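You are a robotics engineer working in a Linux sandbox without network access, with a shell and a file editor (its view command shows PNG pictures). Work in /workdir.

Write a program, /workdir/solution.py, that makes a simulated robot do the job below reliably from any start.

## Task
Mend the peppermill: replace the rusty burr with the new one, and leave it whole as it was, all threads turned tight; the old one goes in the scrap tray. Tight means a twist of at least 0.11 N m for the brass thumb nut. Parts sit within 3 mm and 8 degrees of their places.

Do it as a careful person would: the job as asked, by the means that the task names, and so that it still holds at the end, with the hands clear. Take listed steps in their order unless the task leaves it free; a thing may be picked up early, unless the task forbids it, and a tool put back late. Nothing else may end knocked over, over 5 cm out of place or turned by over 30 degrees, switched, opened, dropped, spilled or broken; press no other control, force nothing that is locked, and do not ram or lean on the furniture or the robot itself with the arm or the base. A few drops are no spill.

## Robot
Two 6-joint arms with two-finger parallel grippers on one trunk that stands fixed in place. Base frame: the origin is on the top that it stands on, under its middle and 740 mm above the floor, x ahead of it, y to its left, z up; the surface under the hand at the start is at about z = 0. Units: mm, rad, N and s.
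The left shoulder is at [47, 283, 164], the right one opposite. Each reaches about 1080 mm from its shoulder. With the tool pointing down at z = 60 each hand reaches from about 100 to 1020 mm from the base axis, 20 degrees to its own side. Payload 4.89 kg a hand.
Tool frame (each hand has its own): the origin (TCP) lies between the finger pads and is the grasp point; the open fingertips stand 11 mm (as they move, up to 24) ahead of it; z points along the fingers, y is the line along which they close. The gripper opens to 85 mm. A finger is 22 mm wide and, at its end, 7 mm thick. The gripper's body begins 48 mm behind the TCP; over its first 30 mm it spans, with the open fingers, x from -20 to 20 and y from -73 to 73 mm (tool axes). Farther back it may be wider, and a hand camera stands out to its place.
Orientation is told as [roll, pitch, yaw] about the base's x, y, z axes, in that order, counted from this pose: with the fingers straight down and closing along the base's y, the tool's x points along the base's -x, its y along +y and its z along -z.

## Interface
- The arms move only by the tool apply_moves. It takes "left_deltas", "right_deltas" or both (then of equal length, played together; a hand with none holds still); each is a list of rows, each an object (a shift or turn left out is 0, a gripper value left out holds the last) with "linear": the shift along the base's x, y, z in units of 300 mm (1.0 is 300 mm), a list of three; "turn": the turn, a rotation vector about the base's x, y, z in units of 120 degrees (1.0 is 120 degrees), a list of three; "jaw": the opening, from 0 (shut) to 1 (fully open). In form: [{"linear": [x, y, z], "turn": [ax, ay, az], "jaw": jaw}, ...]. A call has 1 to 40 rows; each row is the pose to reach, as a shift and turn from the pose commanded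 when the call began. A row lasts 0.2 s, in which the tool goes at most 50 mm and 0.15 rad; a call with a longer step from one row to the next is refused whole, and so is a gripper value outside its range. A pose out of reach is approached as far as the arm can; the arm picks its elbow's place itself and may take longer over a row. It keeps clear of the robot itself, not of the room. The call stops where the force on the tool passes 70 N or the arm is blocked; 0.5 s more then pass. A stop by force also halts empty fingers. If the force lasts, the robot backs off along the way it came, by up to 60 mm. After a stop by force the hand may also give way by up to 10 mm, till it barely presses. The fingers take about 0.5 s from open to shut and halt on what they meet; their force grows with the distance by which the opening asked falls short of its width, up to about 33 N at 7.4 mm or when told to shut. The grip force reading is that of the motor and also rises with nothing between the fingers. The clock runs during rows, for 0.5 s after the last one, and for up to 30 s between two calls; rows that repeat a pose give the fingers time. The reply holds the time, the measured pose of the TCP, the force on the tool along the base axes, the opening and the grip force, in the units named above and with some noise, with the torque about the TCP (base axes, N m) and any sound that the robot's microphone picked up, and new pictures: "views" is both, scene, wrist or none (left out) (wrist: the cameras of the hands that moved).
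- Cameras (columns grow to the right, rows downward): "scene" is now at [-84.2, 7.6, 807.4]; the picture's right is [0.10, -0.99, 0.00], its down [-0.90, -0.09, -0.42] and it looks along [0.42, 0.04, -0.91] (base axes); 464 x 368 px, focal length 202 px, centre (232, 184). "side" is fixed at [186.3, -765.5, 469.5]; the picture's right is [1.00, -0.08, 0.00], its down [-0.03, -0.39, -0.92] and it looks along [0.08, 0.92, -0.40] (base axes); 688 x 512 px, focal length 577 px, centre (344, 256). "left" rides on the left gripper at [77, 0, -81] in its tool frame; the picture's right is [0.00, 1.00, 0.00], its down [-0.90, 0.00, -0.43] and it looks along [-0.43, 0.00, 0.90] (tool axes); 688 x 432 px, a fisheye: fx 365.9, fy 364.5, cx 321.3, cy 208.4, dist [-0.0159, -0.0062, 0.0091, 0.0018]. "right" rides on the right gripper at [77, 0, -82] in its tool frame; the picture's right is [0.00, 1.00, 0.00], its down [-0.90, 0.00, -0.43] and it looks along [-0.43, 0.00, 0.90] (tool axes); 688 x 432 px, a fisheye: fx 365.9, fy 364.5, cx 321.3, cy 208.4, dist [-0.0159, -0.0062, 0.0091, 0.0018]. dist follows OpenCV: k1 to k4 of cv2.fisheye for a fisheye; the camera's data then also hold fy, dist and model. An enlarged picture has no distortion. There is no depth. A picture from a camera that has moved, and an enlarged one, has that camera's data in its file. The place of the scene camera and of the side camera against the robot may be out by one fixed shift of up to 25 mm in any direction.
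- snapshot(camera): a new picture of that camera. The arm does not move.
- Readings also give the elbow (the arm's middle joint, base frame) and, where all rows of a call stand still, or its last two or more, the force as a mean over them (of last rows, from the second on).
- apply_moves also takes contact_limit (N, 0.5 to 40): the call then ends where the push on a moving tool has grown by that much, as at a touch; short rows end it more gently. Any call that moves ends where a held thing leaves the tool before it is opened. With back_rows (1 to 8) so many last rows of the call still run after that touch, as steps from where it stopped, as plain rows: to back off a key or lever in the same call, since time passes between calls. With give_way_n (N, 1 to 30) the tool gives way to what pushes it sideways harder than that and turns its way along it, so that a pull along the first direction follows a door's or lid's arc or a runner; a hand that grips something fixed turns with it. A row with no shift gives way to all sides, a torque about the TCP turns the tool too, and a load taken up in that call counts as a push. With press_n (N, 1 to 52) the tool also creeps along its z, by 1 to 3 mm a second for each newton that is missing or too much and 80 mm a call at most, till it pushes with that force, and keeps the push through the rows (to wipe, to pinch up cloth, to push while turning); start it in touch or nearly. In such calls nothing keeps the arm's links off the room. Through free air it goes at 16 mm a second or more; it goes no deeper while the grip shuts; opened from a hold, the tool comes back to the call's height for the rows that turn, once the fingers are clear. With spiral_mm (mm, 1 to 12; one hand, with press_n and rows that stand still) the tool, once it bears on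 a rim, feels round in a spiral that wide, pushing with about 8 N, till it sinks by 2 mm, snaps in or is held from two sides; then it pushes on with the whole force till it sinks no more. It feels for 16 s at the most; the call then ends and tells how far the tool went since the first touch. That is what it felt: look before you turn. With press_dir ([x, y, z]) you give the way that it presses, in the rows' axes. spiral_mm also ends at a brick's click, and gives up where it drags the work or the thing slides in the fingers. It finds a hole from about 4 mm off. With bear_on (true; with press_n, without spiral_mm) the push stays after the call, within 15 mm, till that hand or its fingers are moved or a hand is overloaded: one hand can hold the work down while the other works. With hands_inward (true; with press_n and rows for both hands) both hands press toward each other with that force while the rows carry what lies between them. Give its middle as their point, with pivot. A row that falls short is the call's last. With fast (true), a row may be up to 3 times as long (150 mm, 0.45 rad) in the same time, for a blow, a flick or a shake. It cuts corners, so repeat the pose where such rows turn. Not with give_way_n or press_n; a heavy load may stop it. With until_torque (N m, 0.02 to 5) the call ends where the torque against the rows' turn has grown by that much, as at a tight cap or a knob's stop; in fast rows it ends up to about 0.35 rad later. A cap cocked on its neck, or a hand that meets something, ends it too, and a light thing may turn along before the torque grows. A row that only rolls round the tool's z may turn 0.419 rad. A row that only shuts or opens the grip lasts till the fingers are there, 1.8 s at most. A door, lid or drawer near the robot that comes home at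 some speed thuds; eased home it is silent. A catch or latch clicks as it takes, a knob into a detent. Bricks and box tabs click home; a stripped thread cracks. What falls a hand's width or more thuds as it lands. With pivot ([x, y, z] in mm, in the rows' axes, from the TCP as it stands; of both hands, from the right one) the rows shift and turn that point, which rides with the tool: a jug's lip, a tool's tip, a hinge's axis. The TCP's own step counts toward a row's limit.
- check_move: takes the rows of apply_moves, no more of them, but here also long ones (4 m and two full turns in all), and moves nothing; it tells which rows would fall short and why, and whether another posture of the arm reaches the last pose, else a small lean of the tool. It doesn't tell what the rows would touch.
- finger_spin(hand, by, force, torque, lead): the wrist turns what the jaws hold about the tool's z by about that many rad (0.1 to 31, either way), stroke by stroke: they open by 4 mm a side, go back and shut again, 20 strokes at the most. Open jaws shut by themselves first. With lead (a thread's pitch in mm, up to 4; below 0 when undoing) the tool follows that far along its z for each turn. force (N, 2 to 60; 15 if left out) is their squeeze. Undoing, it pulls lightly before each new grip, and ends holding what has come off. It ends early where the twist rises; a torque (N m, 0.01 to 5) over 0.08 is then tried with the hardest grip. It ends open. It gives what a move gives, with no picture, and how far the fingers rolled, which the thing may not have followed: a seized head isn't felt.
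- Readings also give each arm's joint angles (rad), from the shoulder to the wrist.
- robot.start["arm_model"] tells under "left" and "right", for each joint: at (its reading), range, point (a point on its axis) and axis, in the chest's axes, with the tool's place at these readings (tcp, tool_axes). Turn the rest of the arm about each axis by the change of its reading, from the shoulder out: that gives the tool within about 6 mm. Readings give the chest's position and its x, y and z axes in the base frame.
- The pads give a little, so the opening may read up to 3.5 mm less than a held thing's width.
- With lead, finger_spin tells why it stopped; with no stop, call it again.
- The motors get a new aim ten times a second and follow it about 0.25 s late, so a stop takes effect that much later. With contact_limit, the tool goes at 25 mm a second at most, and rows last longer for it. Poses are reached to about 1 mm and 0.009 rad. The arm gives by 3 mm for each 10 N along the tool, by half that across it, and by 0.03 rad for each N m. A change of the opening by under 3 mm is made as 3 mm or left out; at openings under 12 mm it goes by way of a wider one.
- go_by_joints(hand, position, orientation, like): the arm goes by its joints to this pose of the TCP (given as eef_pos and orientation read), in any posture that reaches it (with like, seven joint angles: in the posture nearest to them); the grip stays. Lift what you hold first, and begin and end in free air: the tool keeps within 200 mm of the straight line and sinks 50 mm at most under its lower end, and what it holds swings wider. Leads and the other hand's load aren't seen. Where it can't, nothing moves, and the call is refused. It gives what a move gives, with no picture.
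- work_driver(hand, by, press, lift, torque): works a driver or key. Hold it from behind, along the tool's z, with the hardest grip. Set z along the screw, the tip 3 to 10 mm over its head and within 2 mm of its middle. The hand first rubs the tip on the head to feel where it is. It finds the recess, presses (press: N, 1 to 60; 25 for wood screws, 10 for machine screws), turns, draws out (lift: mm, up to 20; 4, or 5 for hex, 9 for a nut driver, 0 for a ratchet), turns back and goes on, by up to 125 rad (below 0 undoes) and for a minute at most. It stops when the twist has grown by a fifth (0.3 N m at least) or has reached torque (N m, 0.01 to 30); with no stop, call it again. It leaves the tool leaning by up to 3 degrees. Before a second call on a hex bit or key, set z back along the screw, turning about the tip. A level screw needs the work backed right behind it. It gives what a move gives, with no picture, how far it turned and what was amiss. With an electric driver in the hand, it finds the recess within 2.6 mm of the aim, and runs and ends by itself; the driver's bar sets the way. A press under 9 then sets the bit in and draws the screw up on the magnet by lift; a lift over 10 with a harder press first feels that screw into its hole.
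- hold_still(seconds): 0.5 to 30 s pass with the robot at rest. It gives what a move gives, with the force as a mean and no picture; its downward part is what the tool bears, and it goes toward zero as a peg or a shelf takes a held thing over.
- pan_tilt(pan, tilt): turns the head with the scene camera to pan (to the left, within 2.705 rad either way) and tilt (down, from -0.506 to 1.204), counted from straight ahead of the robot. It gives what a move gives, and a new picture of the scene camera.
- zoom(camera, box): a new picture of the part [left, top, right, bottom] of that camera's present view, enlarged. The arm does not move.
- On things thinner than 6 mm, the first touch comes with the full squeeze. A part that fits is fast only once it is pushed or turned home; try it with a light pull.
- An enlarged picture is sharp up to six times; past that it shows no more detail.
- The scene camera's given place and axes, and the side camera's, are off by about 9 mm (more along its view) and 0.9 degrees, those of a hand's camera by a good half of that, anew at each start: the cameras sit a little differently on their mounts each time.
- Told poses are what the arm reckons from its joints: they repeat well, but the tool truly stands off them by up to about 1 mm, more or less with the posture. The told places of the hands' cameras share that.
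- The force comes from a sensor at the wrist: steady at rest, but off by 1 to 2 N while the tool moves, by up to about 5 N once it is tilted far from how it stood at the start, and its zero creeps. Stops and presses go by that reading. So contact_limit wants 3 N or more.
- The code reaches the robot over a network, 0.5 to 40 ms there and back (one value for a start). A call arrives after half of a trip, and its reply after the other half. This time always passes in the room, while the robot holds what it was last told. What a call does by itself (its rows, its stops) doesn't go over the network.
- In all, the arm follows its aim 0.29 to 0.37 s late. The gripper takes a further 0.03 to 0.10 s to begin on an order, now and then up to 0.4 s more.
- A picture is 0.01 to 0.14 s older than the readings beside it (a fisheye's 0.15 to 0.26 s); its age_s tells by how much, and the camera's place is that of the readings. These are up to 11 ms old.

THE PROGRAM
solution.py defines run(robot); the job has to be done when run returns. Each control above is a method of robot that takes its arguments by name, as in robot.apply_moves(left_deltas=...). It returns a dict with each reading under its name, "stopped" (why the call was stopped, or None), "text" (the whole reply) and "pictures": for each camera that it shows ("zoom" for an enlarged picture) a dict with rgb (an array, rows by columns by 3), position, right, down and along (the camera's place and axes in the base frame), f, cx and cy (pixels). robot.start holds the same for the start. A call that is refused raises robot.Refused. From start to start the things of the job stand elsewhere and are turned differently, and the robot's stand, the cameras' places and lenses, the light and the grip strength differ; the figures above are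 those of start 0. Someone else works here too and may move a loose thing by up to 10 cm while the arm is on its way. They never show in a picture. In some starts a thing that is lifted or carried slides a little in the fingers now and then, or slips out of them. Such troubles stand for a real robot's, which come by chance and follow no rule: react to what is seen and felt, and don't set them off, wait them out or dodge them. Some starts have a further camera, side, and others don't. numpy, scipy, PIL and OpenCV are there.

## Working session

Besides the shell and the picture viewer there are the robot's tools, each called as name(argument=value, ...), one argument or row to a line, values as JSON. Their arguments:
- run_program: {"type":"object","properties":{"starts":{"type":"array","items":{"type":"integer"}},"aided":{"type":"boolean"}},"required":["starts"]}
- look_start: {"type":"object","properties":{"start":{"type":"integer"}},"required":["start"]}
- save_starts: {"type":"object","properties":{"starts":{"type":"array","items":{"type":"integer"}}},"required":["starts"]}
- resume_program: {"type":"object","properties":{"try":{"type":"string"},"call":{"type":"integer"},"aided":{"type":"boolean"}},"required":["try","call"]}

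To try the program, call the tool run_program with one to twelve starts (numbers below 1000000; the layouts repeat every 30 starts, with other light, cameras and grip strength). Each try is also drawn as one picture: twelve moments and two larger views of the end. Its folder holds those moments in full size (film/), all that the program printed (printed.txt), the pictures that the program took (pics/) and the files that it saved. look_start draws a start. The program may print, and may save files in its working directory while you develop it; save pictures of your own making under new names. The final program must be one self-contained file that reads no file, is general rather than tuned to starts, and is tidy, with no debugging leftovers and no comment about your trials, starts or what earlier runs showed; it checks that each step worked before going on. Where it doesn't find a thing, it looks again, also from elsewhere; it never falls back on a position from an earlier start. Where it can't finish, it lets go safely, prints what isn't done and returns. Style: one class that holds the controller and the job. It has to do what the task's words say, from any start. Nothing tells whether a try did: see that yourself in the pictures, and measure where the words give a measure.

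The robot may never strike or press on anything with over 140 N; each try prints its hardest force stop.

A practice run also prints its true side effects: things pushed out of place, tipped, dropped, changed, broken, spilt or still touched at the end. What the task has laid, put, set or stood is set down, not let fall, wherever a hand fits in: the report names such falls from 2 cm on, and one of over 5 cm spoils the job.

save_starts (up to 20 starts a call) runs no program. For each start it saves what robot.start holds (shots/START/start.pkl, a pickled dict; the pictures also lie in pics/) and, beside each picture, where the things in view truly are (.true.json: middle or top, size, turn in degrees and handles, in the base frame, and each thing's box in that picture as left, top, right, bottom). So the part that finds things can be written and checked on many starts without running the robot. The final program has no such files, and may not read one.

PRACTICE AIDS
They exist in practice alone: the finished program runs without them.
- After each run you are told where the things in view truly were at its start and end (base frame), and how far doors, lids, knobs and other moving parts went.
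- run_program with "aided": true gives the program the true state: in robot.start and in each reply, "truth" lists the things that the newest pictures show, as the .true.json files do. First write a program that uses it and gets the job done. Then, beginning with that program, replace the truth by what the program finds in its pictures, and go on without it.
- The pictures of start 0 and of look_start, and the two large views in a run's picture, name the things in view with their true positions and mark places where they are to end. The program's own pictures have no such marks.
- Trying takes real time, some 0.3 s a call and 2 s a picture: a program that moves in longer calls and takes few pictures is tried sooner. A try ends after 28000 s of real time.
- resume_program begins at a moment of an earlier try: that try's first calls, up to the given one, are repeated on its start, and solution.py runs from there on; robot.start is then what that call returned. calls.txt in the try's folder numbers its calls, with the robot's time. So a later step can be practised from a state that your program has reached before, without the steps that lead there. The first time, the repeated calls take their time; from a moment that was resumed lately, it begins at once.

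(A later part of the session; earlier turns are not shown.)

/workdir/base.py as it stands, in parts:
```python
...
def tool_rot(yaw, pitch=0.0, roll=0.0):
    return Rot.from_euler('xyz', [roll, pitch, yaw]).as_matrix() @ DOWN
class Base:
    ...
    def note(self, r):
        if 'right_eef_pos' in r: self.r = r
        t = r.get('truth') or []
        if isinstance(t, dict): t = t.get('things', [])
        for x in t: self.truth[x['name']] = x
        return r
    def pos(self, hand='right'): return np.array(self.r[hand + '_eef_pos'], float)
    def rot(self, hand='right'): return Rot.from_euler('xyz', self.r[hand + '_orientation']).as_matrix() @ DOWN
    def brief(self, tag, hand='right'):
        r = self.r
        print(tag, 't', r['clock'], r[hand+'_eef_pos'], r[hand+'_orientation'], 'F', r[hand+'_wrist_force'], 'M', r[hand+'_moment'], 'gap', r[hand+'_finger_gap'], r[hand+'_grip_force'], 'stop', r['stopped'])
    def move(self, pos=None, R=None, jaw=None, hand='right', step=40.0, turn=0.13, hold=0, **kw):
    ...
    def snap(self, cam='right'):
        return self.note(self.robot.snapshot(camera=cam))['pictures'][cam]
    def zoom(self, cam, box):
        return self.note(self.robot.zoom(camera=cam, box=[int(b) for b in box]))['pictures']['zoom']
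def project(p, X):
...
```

View /workdir/v/a.png

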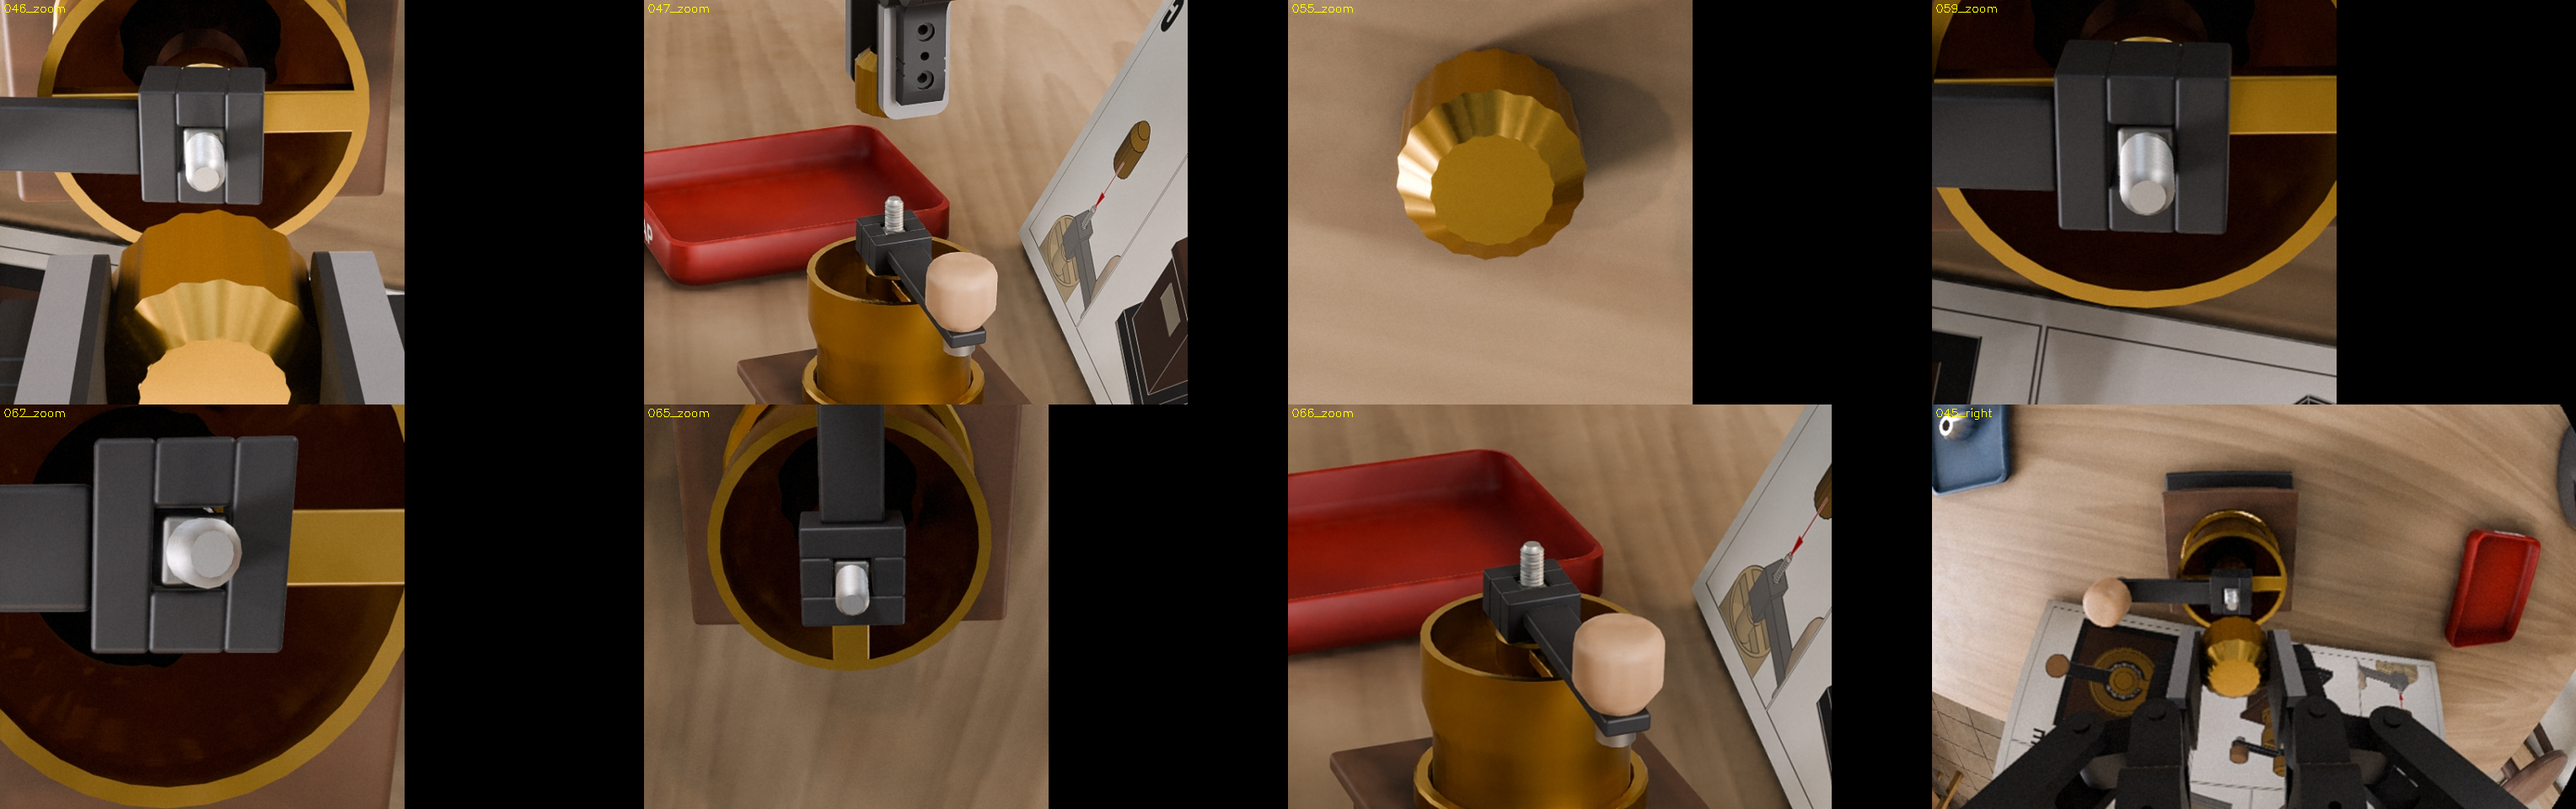

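```bash
cd /workdir; tail -3 runs/006_start0/calls.txt; cat >> base.py <<'E'
def T(b, *names):
    for n in names:
        t = b.truth.get(n); print('   ', n, t and (t['centre'], t['yaw'], t['tilt'], t['foot_top_z']))
def look(b, X, half=60):
    p = b.snap(); u, v = project(p, X)[0]
    return b.zoom('right', [max(0, u-half), max(0, v-half), min(688, u+half), min(432, v+half)])
def side(b, X, half=50):
    u, v = project(b.side, X)[0]
    return b.zoom('side', [max(0, u-half*1.34), max(0, v-half), min(688, u+half*1.34), min(512, v+half)])
E
cat > e4.py <<'E'
def run(robot):
    b = Base(robot); b.side = b.snap('side')
    m = np.array([274.3, 9, 0.]); Z = np.array([0, 0, 1.])
    yaw = np.radians(104); R = tool_rot(yaw)
    b.move(m + 175 * Z, R, jaw=34); b.move(m + 140 * Z, R, step=10); b.brief('at crank')
    b.move(jaw=0, hold=2); b.brief('shut'); look(b, m + 120 * Z, 100); side(b, m + 125 * Z)
    for k in range(3):
        b.move(b.pos() + 5 * Z, step=2, hold=2); b.brief('up')
    b.move(m + 185 * Z, step=8, hold=2); b.brief('up'); look(b, m + 140 * Z, 100); T(b, 'mill crank', 'peppermill body'); side(b, m + 135 * Z)
    q = np.array([150, -60, 0.])
    b.move(q + 185 * Z); b.move(q + 40 * Z); b.move(q + 15 * Z, step=2, contact_limit=4); b.brief('touch')
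    b.move(jaw=40, hold=1); b.move(q + 100 * Z); look(b, q + [0, -30, 10], 100); T(b, 'mill crank'); side(b, q + [0, -30, 10])
    b.move(q + 190 * Z); b.move(m + 190 * Z, jaw=85); look(b, m + 113 * Z, 70); side(b, m + 113 * Z, 40)
    b.move(m + 113 * Z, step=15); b.brief('at hopper'); b.move(jaw=0, hold=2); b.brief('shut'); look(b, m + 100 * Z, 120); side(b, m + 100 * Z)
    for k in range(3):
        b.move(b.pos() + 5 * Z, step=2, hold=2); b.brief('up')
    b.move(m + 200 * Z, step=8, hold=2); b.brief('up'); look(b, m + 140 * Z, 130); T(b, 'brass hopper', 'peppermill body'); side(b, m + 135 * Z, 70)
    q = np.array([200, 130, 0.])
    b.move(q + 200 * Z); b.move(q + 60 * Z); b.move(q + 40 * Z, step=2, contact_limit=4); b.brief('touch')
    b.move(jaw=85, hold=1); b.move(q + 130 * Z); look(b, q + 30 * Z, 80); T(b, 'brass hopper')
    b.move(q + 190 * Z); b.move(m + 170 * Z, jaw=50); look(b, m + 100 * Z, 100); side(b, m + 100 * Z, 50)
    b.move(m + 95 * Z, step=15, contact_limit=8); b.brief('at burr'); b.move(jaw=0, hold=2); b.brief('shut'); look(b, m + 100 * Z, 120); side(b, m + 100 * Z)
    for k in range(3):
        b.move(b.pos() + 5 * Z, step=2, hold=2); b.brief('up')
    b.move(m + 185 * Z, step=8, hold=2); b.brief('up'); look(b, m + 140 * Z, 130); T(b, 'rusty burr', 'peppermill body'); side(b, m + 115 * Z, 60)
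    b.move(m + 185 * Z)
E
cat base.py e4.py > solution.py
```

```text
53 348.3 s snapshot
54 348.3 s zoom
55 348.3 s zoom
```

resume_program(
  try="runs/006_start0",
  call=52,
  aided=true,
)

```text
start 0: the program ran to its end; ended at 408 s after 64 calls; force stops 0; side effects: mill old burr is still touched; picture: runs/007_start0/film.png
truly, at the start (base frame, mm): peppermill body middle [276.0, 10.0, 69.0], turned -76.0 degrees; new burr middle [212.0, -262.0, 19.0], turned -77.0 degrees; brass hopper middle [276.0, 10.0, 89.0], turned -76.0 degrees; mill crank middle [283.0, -19.0, 130.0], turned -76.0 degrees; brass thumb nut middle [276.0, 10.0, 137.0], turned -76.0 degrees; rusty burr middle [276.0, 10.0, 79.0], turned -76.0 degrees; mill scrap top [253.0, 302.0, 4.0], turned -76.0 degrees; peppermill leaflet middle [461.0, 65.0, 133.0], turned -88.0 degrees
truly, at the end (base frame, mm): peppermill body middle [274.0, 9.0, 69.0], turned -76.0 degrees; new burr middle [212.0, -262.0, 19.0], turned -77.0 degrees; brass hopper middle [201.0, 130.0, 24.0], turned -76.0 degrees; mill crank middle [159.0, -88.0, 15.0], turned -75.0 degrees; brass thumb nut middle [220.0, -130.0, 10.0], turned 0.0 degrees; rusty burr middle [274.0, 9.0, 169.0], turned -76.0 degrees; mill scrap top [253.0, 302.0, 4.0], turned -76.0 degrees; peppermill leaflet middle [461.0, 65.0, 133.0], turned -88.0 degrees; blue spares tray middle [212.0, -262.0, 6.0], turned -77.0 degrees; scrap tray middle [253.0, 302.0, 11.0], turned -76.0 degrees
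.0])
    peppermill body ([274.0, 9.0, 69.0], -76.0, 0, [0.0, 137.0])
touch t 365.1 [150.0, -59.7, 29.3] [-0.005, -0.005, 1.822] F [-0.5, 0.6, -1.0] M [-0.07, -0.07, -0.01] gap 19.6 33.2 stop stopped in row 8 (right hand): the force on the tool changed by as much as was asked; the commanded pose now lies on the row's line, as far along as the tool got
    mill crank ([159.0, -88.0, 15.0], -75.0, 0, [0.0, 30.0])
at hopper t 372.4 [274.0, 8.9, 112.7] [-0.005, -0.005, 1.824] F [-1.3, 0.0, -0.1] M [-0.01, -0.18, -0.01] gap 85.1 0.1 stop None
shut t 374.1 [273.8, 8.8, 112.8] [-0.005, -0.005, 1.824] F [-0.4, -0.2, 0.3] M [0.0, -0.05, -0.02] gap 58.0 32.5 stop None
up t 375.9 [273.6, 8.8, 117.1] [-0.005, -0.005, 1.824] F [-0.3, -0.1, -2.2] M [0.02, -0.06, -0.02] gap 58.0 32.4 stop None
up t 377.6 [273.7, 8.5, 123.0] [-0.005, -0.005, 1.824] F [-0.8, -0.5, -2.0] M [0.08, -0.1, -0.02] gap 58.0 32.5 stop None
up t 379.3 [273.7, 8.7, 127.5] [-0.005, -0.005, 1.824] F [-0.4, 0.1, -2.2] M [-0.02, -0.06, -0.04] gap 58.0 32.3 stop None
up t 382.4 [274.1, 8.8, 200.6] [-0.005, -0.005, 1.824] F [-0.1, 0.0, -2.0] M [-0.01, -0.02, -0.03] gap 58.0 32.1 stop None
    brass hopper ([274.0, 9.0, 177.0], -76.0, 0, [153.0, 201.0])
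    peppermill body ([274.0, 9.0, 69.0], -76.0, 0, [0.0, 137.0])
touch t 387.9 [200.8, 129.6, 47.9] [-0.005, -0.005, 1.824] F [-0.9, -0.5, -1.6] M [0.08, -0.14, -0.03] gap 58.0 32.5 stop stopped in row 10 (right hand): the force on the tool changed by as much as was asked; the commanded pose now lies on the row's line, as far along as the tool got
    brass hopper ([201.0, 130.0, 24.0], -76.0, 0, [0.0, 48.0])
at burr t 397.0 [274.3, 9.2, 94.9] [-0.002, -0.004, 1.824] F [0.0, 0.1, -0.3] M [-0.01, -0.01, 0.01] gap 50.4 0.1 stop None
shut t 398.5 [274.2, 9.1, 94.8] [-0.002, -0.004, 1.824] F [-0.2, 0.1, -0.1] M [0.01, -0.05, 0.0] gap 31.9 32.7 stop None
up t 400.3 [274.3, 9.3, 99.5] [-0.002, -0.004, 1.824] F [-0.4, -0.1, -1.3] M [0.01, -0.07, -0.02] gap 31.9 32.9 stop None
up t 401.9 [274.1, 9.3, 104.7] [-0.002, -0.004, 1.824] F [-0.8, 0.0, -1.2] M [-0.01, -0.12, -0.02] gap 31.9 32.2 stop None
up t 403.6 [274.1, 9.5, 109.8] [-0.002, -0.004, 1.824] F [-0.3, 0.0, -1.3] M [-0.02, -0.03, -0.03] gap 31.9 33.0 stop None
up t 406.7 [274.4, 9.1, 184.7] [-0.002, -0.004, 1.824] F [-0.3, 0.2, -1.4] M [-0.06, -0.05, -0.03] gap 31.9 32.8 stop None
    rusty burr ([274.0, 9.0, 168.0], -76.0, 0, [155.0, 182.0])
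    peppermill body ([274.0, 9.0, 69.0], -76.0, 0, [0.0, 137.0])
```

```bash
cd /workdir; head -14 runs/007_start0/printed.txt; cat > mont.py <<'E'
import sys, cv2, numpy as np, glob
# usage: mont.py out cols height files...   (each picture is centre-cropped to a square if SQ is set)
import os
out, cols, h = sys.argv[1], int(sys.argv[2]), int(sys.argv[3])
fs = sys.argv[4:]
ims = [cv2.imread(f) for f in fs]
if os.environ.get('SQ'):
    ims = [i[:, (i.shape[1]-i.shape[0])//2:(i.shape[1]+i.shape[0])//2] if i.shape[1] > i.shape[0] else i for i in ims]
ims = [cv2.resize(i, (int(i.shape[1]*h/i.shape[0]), h), interpolation=cv2.INTER_AREA if i.shape[0]>h else cv2.INTER_CUBIC) for i in ims]
for i, f in zip(ims, fs): cv2.putText(i, f.split('/')[-1][:-4], (4, 14), 0, 0.45, (0,255,255), 1)
w = max(i.shape[1] for i in ims)
ims = [np.pad(i, ((0,0),(0,w-i.shape[1]),(0,0))) for i in ims]
while len(ims) % cols: ims.append(np.zeros_like(ims[0]))
cv2.imwrite(out, np.vstack([np.hstack(ims[k:k+cols]) for k in range(0, len(ims), cols)]))
E
SQ=1 python3 mont.py v/a.png 5 400 $(ls runs/007_start0/pics/*zoom.png | tail -19)
```

```text
at crank t 351.4 [274.4, 8.5, 139.9] [0.003, -0.005, 1.822] F [0.0, -0.5, 0.1] M [0.07, 0.0, 0.0] gap 34.0 0.1 stop None
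shut t 352.8 [273.9, 8.4, 139.7] [-0.004, -0.004, 1.822] F [-1.8, -0.5, 0.2] M [0.01, 0.06, -0.01] gap 19.9 32.8 stop None
up t 354.6 [274.1, 8.5, 144.7] [-0.005, -0.004, 1.822] F [-0.2, -0.1, -0.3] M [0.02, -0.02, -0.03] gap 19.9 33.2 stop None
up t 356.3 [274.2, 8.4, 149.5] [-0.005, -0.005, 1.822] F [-0.5, -0.2, -1.2] M [0.04, -0.09, -0.02] gap 19.9 32.8 stop None
up t 358.0 [274.7, 8.5, 154.9] [-0.005, -0.005, 1.822] F [-0.5, 0.1, -1.0] M [0.01, -0.06, -0.02] gap 19.9 33.6 stop None
up t 359.9 [274.3, 9.0, 184.9] [-0.005, -0.004, 1.822] F [-1.0, -0.5, -0.7] M [0.09, -0.15, -0.02] gap 19.9 32.4 stop None
    mill crank ([282.0, -21.0, 173.0], -76.0, 5, [155.0, 191.0])
    peppermill body ([274.0, 9.0, 69.0], -76.0, 0, [0.0, 137.0])
touch t 365.1 [150.0, -59.7, 29.3] [-0.005, -0.005, 1.822] F [-0.5, 0.6, -1.0] M [-0.07, -0.07, -0.01] gap 19.6 33.2 stop stopped in row 8 (right hand): the force on the tool changed by as much as was asked; the commanded pose now lies on the row's line, as far along as the tool got
    mill crank ([159.0, -88.0, 15.0], -75.0, 0, [0.0, 30.0])
at hopper t 372.4 [274.0, 8.9, 112.7] [-0.005, -0.005, 1.824] F [-1.3, 0.0, -0.1] M [-0.01, -0.18, -0.01] gap 85.1 0.1 stop None
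shut t 374.1 [273.8, 8.8, 112.8] [-0.005, -0.005, 1.824] F [-0.4, -0.2, 0.3] M [0.0, -0.05, -0.02] gap 58.0 32.5 stop None
up t 375.9 [273.6, 8.8, 117.1] [-0.005, -0.005, 1.824] F [-0.3, -0.1, -2.2] M [0.02, -0.06, -0.02] gap 58.0 32.4 stop None
up t 377.6 [273.7, 8.5, 123.0] [-0.005, -0.005, 1.824] F [-0.8, -0.5, -2.0] M [0.08, -0.1, -0.02] gap 58.0 32.5 stop None
```

View /workdir/v/a.png

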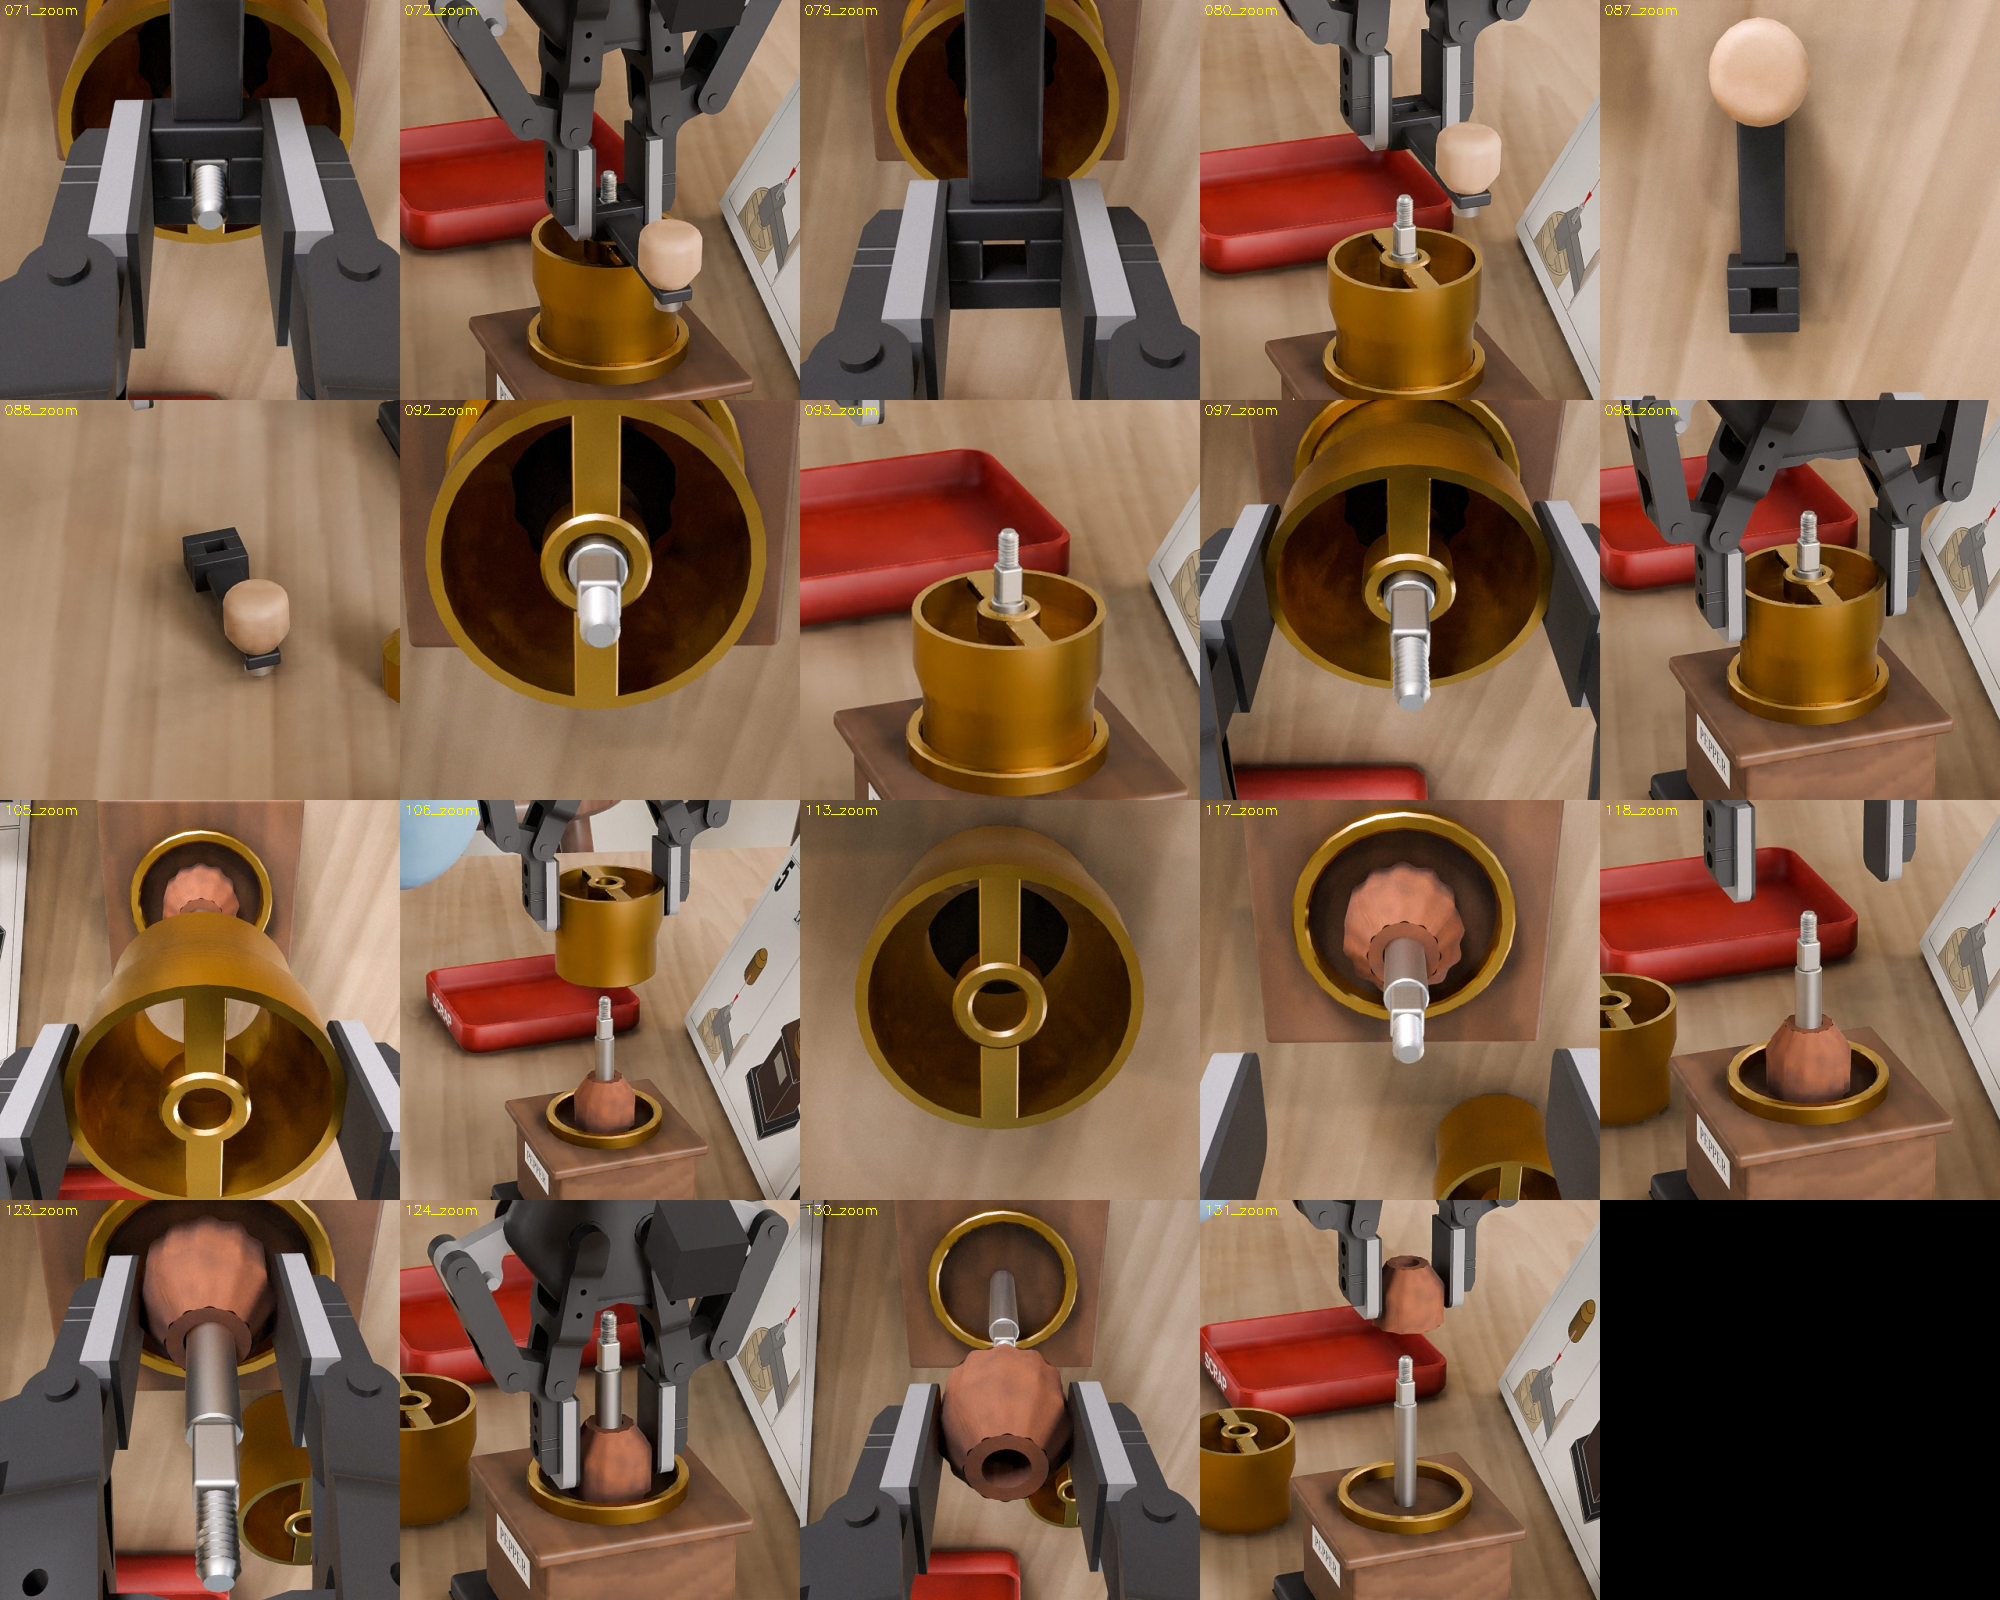

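```bash
cd /workdir; tail -1 runs/007_start0/calls.txt; cat > e5.py <<'E'
def run(robot):
    b = Base(robot); b.side = b.snap('side')
    m = np.array([274.3, 9, 0.]); Z = np.array([0, 0, 1.])
    yaw = np.radians(104); R = tool_rot(yaw)
    b.move([470, 290, 580], hand='left'); b.brief('left', 'left'); print(b.r['left_joint angles'], b.r['left_elbow'])
    for tray in [(253, 302), (176, 282), (166, 167), (222, 345), (278, 380), (483, 291), (423, 323), (195, 268)]:
        for yw in (0, 45, 90, 135):
            w = Rot.from_matrix(tool_rot(np.radians(yw)) @ b.rot().T).as_rotvec() / np.radians(120)
            rows = [{'linear': list((np.array([*tray, z]) - b.pos()) / 300), 'turn': list(w)} for z in (185, 33)]
            r = robot.check_move(right_deltas=rows)
            print(tray, yw, {k: v for k, v in r.items() if k != 'truth'} if (yw == 0 and tray[0] == 253) else r['text'][:300].replace('\n', ' | '))
    q = np.array([253, 302, 0.])
    b.move(q + 185 * Z); b.brief('over tray'); b.move(q + 45 * Z); b.move(q + 25 * Z, step=2, contact_limit=4); b.brief('touch')
    b.snap('side'); b.snap('scene')
    b.move(jaw=50, hold=1); b.move(q + 190 * Z); look(b, q + 10 * Z, 100); T(b, 'rusty burr')
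    q = np.array([212, -262, 0.])
    b.move(q + 190 * Z); b.move(q + 90 * Z); look(b, q + 20 * Z, 70)
    b.move(q + 35 * Z, step=15); b.move(q + 35 * Z); b.brief('at new'); b.move(jaw=0, hold=2); b.brief('shut'); look(b, q + 20 * Z, 100)
    b.move(q + 185 * Z); b.move(m + 185 * Z); b.move(m + 172 * Z); look(b, m + 140 * Z, 100); T(b, 'new burr')
    for d in [(0.3, 0, 0)] * 4 + [(-0.3, 0, 0)] * 4 + [(0, 0.3, 0)] * 4 + [(0, -0.3, 0)] * 4:
        b.move(b.pos() + d); b.brief('nudge ' + str(d))
    for k in range(4):
        b.move(m + 172 * Z, R); b.brief('aim')
    for z in range(166, 90, -6):
        r = b.move(m + z * Z, R, step=2, contact_limit=4); b.brief('down')
        if r['stopped']: break
    look(b, m + 100 * Z, 100); side(b, m + 100 * Z); T(b, 'new burr', 'peppermill body')
E
cat base.py e5.py > solution.py
```

```text
116 407.7 s apply_moves
```

resume_program(
  try="runs/007_start0",
  call=116,
  aided=true,
)

```text
start 0: the program ran to its end; ended at 457 s after 83 calls; force stops 0; side effects: mill base is still touched; picture: runs/008_start0/film.png
truly, at the start (base frame, mm): peppermill body middle [276.0, 10.0, 69.0], turned -76.0 degrees; new burr middle [212.0, -262.0, 19.0], turned -77.0 degrees; brass hopper middle [276.0, 10.0, 89.0], turned -76.0 degrees; mill crank middle [283.0, -19.0, 130.0], turned -76.0 degrees; brass thumb nut middle [276.0, 10.0, 137.0], turned -76.0 degrees; rusty burr middle [276.0, 10.0, 79.0], turned -76.0 degrees; mill scrap top [253.0, 302.0, 4.0], turned -76.0 degrees; peppermill leaflet middle [461.0, 65.0, 133.0], turned -88.0 degrees
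truly, at the end (base frame, mm): peppermill body middle [274.0, 9.0, 69.0], turned -76.0 degrees; new burr middle [212.0, -262.0, 19.0], turned -77.0 degrees; brass hopper middle [201.0, 130.0, 24.0], turned -76.0 degrees; mill crank middle [159.0, -88.0, 15.0], turned -75.0 degrees; brass thumb nut middle [220.0, -130.0, 10.0], turned 0.0 degrees; rusty burr middle [254.0, 302.0, 18.0], turned -76.0 degrees; mill scrap top [253.0, 302.0, 4.0], turned -76.0 degrees; peppermill leaflet middle [461.0, 65.0, 133.0], turned -88.0 degrees; blue spares tray middle [212.0, -262.0, 6.0], turned -77.0 degrees; scrap tray middle [253.0, 302.0, 11.0], turned -76.0 degrees
1] gap 0.0 24.0 stop None
nudge (-0.3, 0, 0) t 441.4 [275.3, 8.6, 172.0] [-0.002, -0.003, 1.824] F [-0.6, -0.3, -0.1] M [0.03, -0.1, 0.0] gap 0.0 23.2 stop None
nudge (-0.3, 0, 0) t 442.3 [274.3, 8.4, 172.1] [-0.002, -0.003, 1.824] F [-0.8, 0.0, -0.2] M [0.0, -0.13, 0.0] gap 0.0 23.6 stop None
nudge (0, 0.3, 0) t 443.2 [274.3, 8.4, 172.1] [-0.002, -0.003, 1.824] F [-0.3, 0.1, 0.0] M [-0.01, -0.06, 0.01] gap 0.0 24.0 stop None
nudge (0, 0.3, 0) t 444.1 [274.1, 9.4, 172.1] [-0.002, -0.003, 1.824] F [-0.5, 0.1, 0.0] M [-0.02, -0.09, -0.01] gap 0.0 23.3 stop None
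nudge (0, 0.3, 0) t 445.0 [274.1, 9.4, 172.1] [-0.002, -0.003, 1.824] F [-0.6, 0.5, 0.1] M [-0.07, -0.11, 0.0] gap 0.0 23.2 stop None
nudge (0, 0.3, 0) t 445.9 [274.1, 9.4, 172.1] [-0.002, -0.003, 1.824] F [-0.7, 0.6, -0.2] M [-0.08, -0.12, 0.0] gap 0.0 23.9 stop None
nudge (0, -0.3, 0) t 446.8 [274.1, 9.4, 172.1] [-0.002, -0.003, 1.824] F [-0.3, 0.3, 0.2] M [-0.03, -0.06, -0.01] gap 0.0 23.5 stop None
nudge (0, -0.3, 0) t 447.6 [274.1, 9.4, 172.1] [-0.002, -0.003, 1.824] F [-0.3, 0.3, -0.1] M [-0.03, -0.07, -0.01] gap 0.0 23.5 stop None
nudge (0, -0.3, 0) t 448.5 [274.1, 9.4, 172.1] [-0.002, -0.003, 1.824] F [-0.5, 0.4, 0.2] M [-0.06, -0.09, 0.0] gap 0.0 23.2 stop None
nudge (0, -0.3, 0) t 449.4 [274.2, 8.4, 172.1] [-0.002, -0.003, 1.824] F [-0.4, 0.0, -0.2] M [0.01, -0.07, -0.01] gap 0.0 23.6 stop None
aim t 450.3 [274.2, 9.4, 172.2] [-0.002, -0.004, 1.815] F [-0.1, -0.2, -0.1] M [0.02, -0.02, -0.02] gap 0.0 24.0 stop None
aim t 451.2 [275.1, 8.8, 171.9] [0.0, 0.005, 1.815] F [-0.4, 0.1, 0.4] M [0.0, -0.07, -0.01] gap 0.0 23.6 stop None
aim t 452.1 [273.8, 8.7, 172.1] [-0.002, -0.004, 1.815] F [-0.4, 0.7, 0.5] M [-0.09, -0.05, -0.02] gap 0.0 23.6 stop None
aim t 453.0 [273.8, 9.7, 171.8] [0.009, 0.003, 1.815] F [-0.3, 0.1, 0.0] M [-0.02, -0.05, 0.0] gap 0.0 23.9 stop None
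down t 454.3 [275.0, 9.0, 165.9] [-0.002, -0.004, 1.815] F [-0.6, 0.3, 0.3] M [-0.05, -0.09, 0.0] gap 0.0 23.4 stop None
down t 455.6 [274.1, 8.9, 160.8] [0.0, 0.005, 1.815] F [-1.9, -0.1, 3.3] M [-0.05, -0.1, 0.0] gap 0.0 22.6 stop None
down t 456.7 [274.2, 8.9, 160.8] [0.0, 0.005, 1.815] F [-0.5, 0.8, 1.3] M [-0.08, -0.08, -0.01] gap 0.0 22.5 stop stopped in row 3 (right hand): the force on the tool changed by as much as was asked; the commanded pose now lies on the row's line, as far along as the tool got
    new burr ([212.0, -262.0, 19.0], -77.0, 0, [5.0, 32.0])
    peppermill body ([274.0, 9.0, 69.0], -76.0, 0, [0.0, 137.0])
```

```bash
cd /workdir; cut -c1-260 runs/008_start0/printed.txt | head -60
```

```text
left t 410.1 [469.6, 289.5, 580.0] [0.0, 0.0, -0.001] F [-0.1, -0.7, -0.2] M [0.05, -0.01, -0.02] gap 85.1 0.0 stop None
[-0.009, -0.016, 0.0, 0.949, 0.934, 1.571, -0.009] [52.9, 412.9, 589.0]
(253, 302) 0 {'stopped': None, 'text': 'every row is in reach', 'every row is in reach': '', 'pictures': {}}
(253, 302) 45 every row is in reach
(253, 302) 90 every row is in reach
(253, 302) 135 every row is in reach
(176, 282) 0 right hand would fall short: row 1, 2 (row 1: the arm would meet the other arm; short by 41.0 mm and 0.262 rad; no clear posture reaches the last pose from here)
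(176, 282) 45 right hand would fall short: row 1, 2 (row 1: the arm would meet the other arm; short by 41.0 mm and 0.157 rad; no clear posture reaches the last pose from here; it does with the tool turned by [0.0, 0.262, 0.0] rad about the base axes)
(176, 282) 90 right hand would fall short: row 1, 2 (row 1: the arm would meet the other arm; short by 44.0 mm and 0.035 rad; no clear posture reaches the last pose from here; it does with the tool turned by [-0.367, 0.367, 0.0] rad about the base axes)
(176, 282) 135 right hand would fall short: row 1, 2 (row 1: the arm would meet the other arm; short by 9.0 mm and 0.017 rad; no clear posture reaches the last pose from here; it does with the tool turned by [-0.192, 0.192, 0.0] rad about the base axes)
(166, 167) 0 every row is in reach
(166, 167) 45 every row is in reach
(166, 167) 90 every row is in reach
(166, 167) 135 every row is in reach
(222, 345) 0 right hand would fall short: row 2 (row 2: the arm would meet the other arm; short by 65.0 mm and 0.0 rad; no clear posture reaches the last pose from here; it does with the tool turned by [-0.192, 0.192, 0.0] rad about the base axes)
(222, 345) 45 right hand would fall short: row 2 (row 2: the arm would meet the other arm; short by 31.0 mm and 0.0 rad; another posture of the arm reaches the last pose)
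(222, 345) 90 every row is in reach
(222, 345) 135 every row is in reach
(278, 380) 0 every row is in reach
(278, 380) 45 every row is in reach
(278, 380) 90 every row is in reach
(278, 380) 135 every row is in reach
(483, 291) 0 every row is in reach
(483, 291) 45 every row is in reach
(483, 291) 90 every row is in reach
(483, 291) 135 every row is in reach
(423, 323) 0 every row is in reach
(423, 323) 45 every row is in reach
(423, 323) 90 every row is in reach
(423, 323) 135 every row is in reach
(195, 268) 0 right hand would fall short: row 1, 2 (row 1: the arm would meet the other arm; short by 20.0 mm and 0.14 rad; no clear posture reaches the last pose from here; it does with the tool turned by [0.0, 0.524, 0.0] rad about the base axes)
(195, 268) 45 right hand would fall short: row 2 (row 2: the arm would meet the other arm; short by 77.0 mm and 0.0 rad; another posture of the arm reaches the last pose)
(195, 268) 90 right hand would fall short: row 2 (row 2: the arm would meet the other arm; short by 152.0 mm and 0.0 rad; another posture of the arm reaches the last pose)
(195, 268) 135 every row is in reach
over tray t 413.0 [252.7, 302.0, 184.6] [-0.002, -0.002, 1.824] F [-0.6, -0.6, -1.0] M [0.07, -0.09, -0.01] gap 31.9 33.1 stop None
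touch t 416.8 [253.7, 302.6, 33.6] [-0.002, -0.004, 1.824] F [-0.2, -0.2, 0.0] M [0.01, -0.03, -0.01] gap 31.9 32.7 stop stopped in row 9 (right hand): the force on the tool changed by as much as was asked; the commanded pose now lies on the row's line, as far
    rusty burr ([254.0, 302.0, 18.0], -76.0, 0, [4.0, 31.0])
at new t 429.1 [212.1, -261.9, 59.0] [-0.002, -0.004, 1.824] F [-0.6, 0.0, 0.3] M [-0.01, -0.1, -0.01] gap 50.0 0.0 stop None
shut t 430.6 [211.0, -262.0, 58.4] [-0.002, -0.004, 1.824] F [-0.3, 0.7, 0.1] M [-0.1, -0.05, 0.0] gap 0.0 23.9 stop None
    new burr ([212.0, -262.0, 19.0], -77.0, 0, [5.0, 32.0])
nudge (0.3, 0, 0) t 436.1 [274.2, 8.5, 172.2] [-0.002, -0.003, 1.822] F [-0.5, 0.4, 0.4] M [-0.06, -0.07, 0.01] gap 0.0 23.4 stop None
nudge (0.3, 0, 0) t 437.0 [275.3, 8.6, 172.0] [-0.002, -0.003, 1.824] F [-0.6, 0.1, -0.2] M [-0.01, -0.11, 0.01] gap 0.0 23.8 stop None
nudge (0.3, 0, 0) t 437.9 [275.3, 8.6, 172.0] [-0.002, -0.003, 1.824] F [-0.8, 0.0, 0.1] M [-0.01, -0.12, 0.0] gap 0.0 23.7 stop None
nudge (0.3, 0, 0) t 438.7 [275.3, 8.6, 172.1] [-0.002, -0.003, 1.824] F [-0.7, -0.3, 0.3] M [0.03, -0.12, 0.0] gap 0.0 23.2 stop None
nudge (-0.3, 0, 0) t 439.6 [275.3, 8.6, 172.1] [-0.002, -0.003, 1.824] F [-0.7, -0.4, -0.1] M [0.04, -0.11, 0.0] gap 0.0 23.7 stop None
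nudge (-0.3, 0, 0) t 440.5 [275.3, 8.6, 172.1] [-0.002, -0.003, 1.824] F [-0.5, 0.0, 0.0] M [0.0, -0.07, -0.01] gap 0.0 24.0 stop None
nudge (-0.3, 0, 0) t 441.4 [275.3, 8.6, 172.0] [-0.002, -0.003, 1.824] F [-0.6, -0.3, -0.1] M [0.03, -0.1, 0.0] gap 0.0 23.2 stop None
nudge (-0.3, 0, 0) t 442.3 [274.3, 8.4, 172.1] [-0.002, -0.003, 1.824] F [-0.8, 0.0, -0.2] M [0.0, -0.13, 0.0] gap 0.0 23.6 stop None
nudge (0, 0.3, 0) t 443.2 [274.3, 8.4, 172.1] [-0.002, -0.003, 1.824] F [-0.3, 0.1, 0.0] M [-0.01, -0.06, 0.01] gap 0.0 24.0 stop None
nudge (0, 0.3, 0) t 444.1 [274.1, 9.4, 172.1] [-0.002, -0.003, 1.824] F [-0.5, 0.1, 0.0] M [-0.02, -0.09, -0.01] gap 0.0 23.3 stop None
nudge (0, 0.3, 0) t 445.0 [274.1, 9.4, 172.1] [-0.002, -0.003, 1.824] F [-0.6, 0.5, 0.1] M [-0.07, -0.11, 0.0] gap 0.0 23.2 stop None
nudge (0, 0.3, 0) t 445.9 [274.1, 9.4, 172.1] [-0.002, -0.003, 1.824] F [-0.7, 0.6, -0.2] M [-0.08, -0.12, 0.0] gap 0.0 23.9 stop None
nudge (0, -0.3, 0) t 446.8 [274.1, 9.4, 172.1] [-0.002, -0.003, 1.824] F [-0.3, 0.3, 0.2] M [-0.03, -0.06, -0.01] gap 0.0 23.5 stop None
nudge (0, -0.3, 0) t 447.6 [274.1, 9.4, 172.1] [-0.002, -0.003, 1.824] F [-0.3, 0.3, -0.1] M [-0.03, -0.07, -0.01] gap 0.0 23.5 stop None
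nudge (0, -0.3, 0) t 448.5 [274.1, 9.4, 172.1] [-0.002, -0.003, 1.824] F [-0.5, 0.4, 0.2] M [-0.06, -0.09, 0.0] gap 0.0 23.2 stop None
nudge (0, -0.3, 0) t 449.4 [274.2, 8.4, 172.1] [-0.002, -0.003, 1.824] F [-0.4, 0.0, -0.2] M [0.01, -0.07, -0.01] gap 0.0 23.6 stop None
aim t 450.3 [274.2, 9.4, 172.2] [-0.002, -0.004, 1.815] F [-0.1, -0.2, -0.1] M [0.02, -0.02, -0.02] gap 0.0 24.0 stop None
aim t 451.2 [275.1, 8.8, 171.9] [0.0, 0.005, 1.815] F [-0.4, 0.1, 0.4] M [0.0, -0.07, -0.01] gap 0.0 23.6 stop None
aim t 452.1 [273.8, 8.7, 172.1] [-0.002, -0.004, 1.815] F [-0.4, 0.7, 0.5] M [-0.09, -0.05, -0.02] gap 0.0 23.6 stop None
aim t 453.0 [273.8, 9.7, 171.8] [0.009, 0.003, 1.815] F [-0.3, 0.1, 0.0] M [-0.02, -0.05, 0.0] gap 0.0 23.9 stop None
```

```bash
cd /workdir; sed -n '148,166p' runs/008_start0/calls.txt | tr '\n' ';'; cat > e6.py <<'E'
def run(robot):
    b = Base(robot); b.side = b.snap('side')
    m = np.array([274.3, 9, 0.]); Z = np.array([0, 0, 1.])
    b.move(b.pos() + 10 * Z); b.brief('start')
    for p in [(212, -262), (142, -248), (186, -277), (203, -376), (206, -333), (190, -291), (150, -330), (120, -200), (120, -100), (100, 100)]:
        out = []
        for yw in range(-120, 211, 30):
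            y0 = b.r['right_orientation'][2]
            rows = [{'linear': list((np.array([*p, z]) - b.pos()) / 300), 'turn': [0, 0, (np.radians(yw) - y0) / np.radians(120)]} for z in (185, 35)]
            r = robot.check_move(right_deltas=rows)
            out.append(f"{yw}:{'ok' if 'every row' in r['text'] else 'no'}")
            if p == (212, -262) and yw == 90: print(r['text'])
        print(p, ' '.join(out))
    b.move(m + 190 * Z); b.brief('over')
    def rows(*ds):
        b.note(robot.apply_moves(right_deltas=[{'linear': list(np.array(d) / 300)} for d in ds]))
    for up in (3, 6):
        rows((0, 0, up), (0, 0, 0)); b.brief('bob')
        for d in [(0.3, 0)] * 3 + [(-0.3, 0)] * 2 + [(0, 0.3)] * 2 + [(0, -0.3)] * 2:
            rows((*d, up), (*d, 0)); b.brief('bob %s %s' % (up, d))
    for k in range(5):
        rows((0, 0, -3), (0, 0, -6)); b.brief('down')
    for k in range(3):
        rows((0, 0, 40), (0, 0, 80)); b.brief('up80')
        rows((0, 0, -40), (0, 0, -80)); b.brief('down80')
E
cat base.py e6.py > solution.py
```

```text
148 410.7 s check_move;149 410.7 s check_move;150 410.7 s check_move;151 413.0 s apply_moves;152 414.5 s apply_moves;153 416.8 s apply_moves;154 416.8 s snapshot;155 416.8 s snapshot;156 418.1 s apply_moves;157 419.6 s apply_moves;158 419.6 s snapshot;159 419.7 s zoom;160 424.3 s apply_moves;161 425.8 s apply_moves;162 425.8 s snapshot;163 425.8 s zoom;164 427.3 s apply_moves;165 429.1 s apply_moves;166 430.6 s apply_moves;
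```

resume_program(
  try="runs/008_start0",
  call=160,
  aided=true,
)

```text
start 0: the program ran to its end; ended at 465 s after 154 calls; force stops 0; side effects: none; picture: runs/009_start0/film.png
truly, at the start (base frame, mm): peppermill body middle [276.0, 10.0, 69.0], turned -76.0 degrees; new burr middle [212.0, -262.0, 19.0], turned -77.0 degrees; brass hopper middle [276.0, 10.0, 89.0], turned -76.0 degrees; mill crank middle [283.0, -19.0, 130.0], turned -76.0 degrees; brass thumb nut middle [276.0, 10.0, 137.0], turned -76.0 degrees; rusty burr middle [276.0, 10.0, 79.0], turned -76.0 degrees; mill scrap top [253.0, 302.0, 4.0], turned -76.0 degrees; peppermill leaflet middle [461.0, 65.0, 133.0], turned -88.0 degrees
truly, at the end (base frame, mm): peppermill body middle [274.0, 9.0, 69.0], turned -76.0 degrees; new burr middle [212.0, -262.0, 19.0], turned -77.0 degrees; brass hopper middle [201.0, 130.0, 24.0], turned -76.0 degrees; mill crank middle [159.0, -88.0, 15.0], turned -75.0 degrees; brass thumb nut middle [220.0, -130.0, 10.0], turned 0.0 degrees; rusty burr middle [254.0, 302.0, 18.0], turned -76.0 degrees; mill scrap top [253.0, 302.0, 4.0], turned -76.0 degrees; peppermill leaflet middle [461.0, 65.0, 133.0], turned -88.0 degrees; blue spares tray middle [212.0, -262.0, 6.0], turned -77.0 degrees; scrap tray middle [253.0, 302.0, 11.0], turned -76.0 degrees
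.3] [-0.002, -0.004, 1.824] F [-1.0, 0.1, 0.3] M [0.01, -0.15, -0.01] gap 50.0 0.0 stop None
bob 6 (0.3, 0) t 445.0 [275.3, 9.6, 189.6] [-0.002, -0.004, 1.824] F [-0.6, 0.3, 0.3] M [-0.05, -0.09, 0.0] gap 50.0 0.0 stop None
bob 6 (0.3, 0) t 446.1 [275.2, 9.6, 189.7] [-0.002, -0.004, 1.824] F [-0.9, -0.2, 0.8] M [0.01, -0.13, -0.01] gap 50.0 0.1 stop None
bob 6 (-0.3, 0) t 447.2 [275.2, 9.5, 189.4] [-0.002, -0.004, 1.822] F [-0.8, 0.3, -0.2] M [-0.05, -0.13, -0.01] gap 50.0 0.0 stop None
bob 6 (-0.3, 0) t 448.2 [275.1, 9.5, 189.9] [-0.002, -0.004, 1.824] F [-0.3, -0.1, -0.1] M [0.0, -0.04, -0.01] gap 50.0 0.1 stop None
bob 6 (0, 0.3) t 449.3 [274.6, 10.0, 189.2] [-0.002, -0.004, 1.824] F [-0.7, -0.6, 0.2] M [0.09, -0.11, -0.02] gap 50.0 0.1 stop None
bob 6 (0, 0.3) t 450.4 [274.5, 9.9, 189.1] [-0.002, -0.004, 1.824] F [-0.6, -0.3, -0.1] M [0.04, -0.08, 0.0] gap 50.0 0.2 stop None
bob 6 (0, -0.3) t 451.5 [274.4, 9.8, 189.5] [-0.002, -0.004, 1.824] F [-0.6, -0.1, 0.2] M [0.0, -0.1, -0.01] gap 50.0 0.0 stop None
bob 6 (0, -0.3) t 452.6 [274.3, 9.8, 189.4] [-0.002, -0.004, 1.824] F [-0.8, 0.3, 0.9] M [-0.07, -0.11, -0.02] gap 50.0 0.0 stop None
down t 453.7 [274.5, 9.7, 183.1] [-0.002, -0.004, 1.824] F [0.0, 0.3, -0.5] M [-0.04, -0.01, -0.01] gap 50.0 0.1 stop None
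down t 454.8 [274.3, 9.7, 177.3] [-0.002, -0.004, 1.824] F [-0.8, 0.0, 0.1] M [0.0, -0.14, -0.01] gap 50.0 0.1 stop None
down t 455.9 [274.2, 10.0, 171.3] [-0.002, -0.004, 1.824] F [-0.5, 1.0, 0.5] M [-0.13, -0.07, -0.01] gap 50.0 0.1 stop None
down t 457.0 [274.5, 9.5, 165.3] [-0.002, -0.004, 1.822] F [-0.5, 0.7, 0.0] M [-0.1, -0.07, -0.02] gap 50.0 0.2 stop None
down t 458.1 [274.3, 9.8, 159.4] [-0.002, -0.004, 1.824] F [0.0, 0.4, 0.0] M [-0.04, -0.02, 0.0] gap 50.0 0.0 stop None
up80 t 459.1 [274.3, 9.8, 239.6] [-0.004, -0.004, 1.822] F [-0.5, 0.2, -0.1] M [-0.04, -0.08, -0.04] gap 50.4 0.0 stop None
down80 t 460.2 [274.5, 9.8, 159.3] [0.0, -0.002, 1.824] F [-0.8, 0.3, 0.1] M [-0.04, -0.12, -0.01] gap 50.0 0.1 stop None
up80 t 461.3 [274.3, 9.7, 239.2] [-0.004, -0.004, 1.822] F [-0.3, 0.1, 0.1] M [-0.03, -0.05, -0.04] gap 50.4 0.2 stop None
down80 t 462.4 [274.9, 9.1, 159.3] [0.0, -0.002, 1.824] F [-0.6, 0.1, 0.1] M [-0.01, -0.09, 0.0] gap 50.0 0.1 stop None
up80 t 463.5 [274.9, 9.0, 239.4] [-0.004, -0.004, 1.824] F [-0.4, 0.0, 0.3] M [0.0, -0.06, -0.03] gap 50.4 0.1 stop None
down80 t 464.6 [274.1, 9.5, 159.2] [0.0, -0.002, 1.824] F [-0.8, 0.4, 0.1] M [-0.06, -0.13, -0.01] gap 50.0 0.0 stop None
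```

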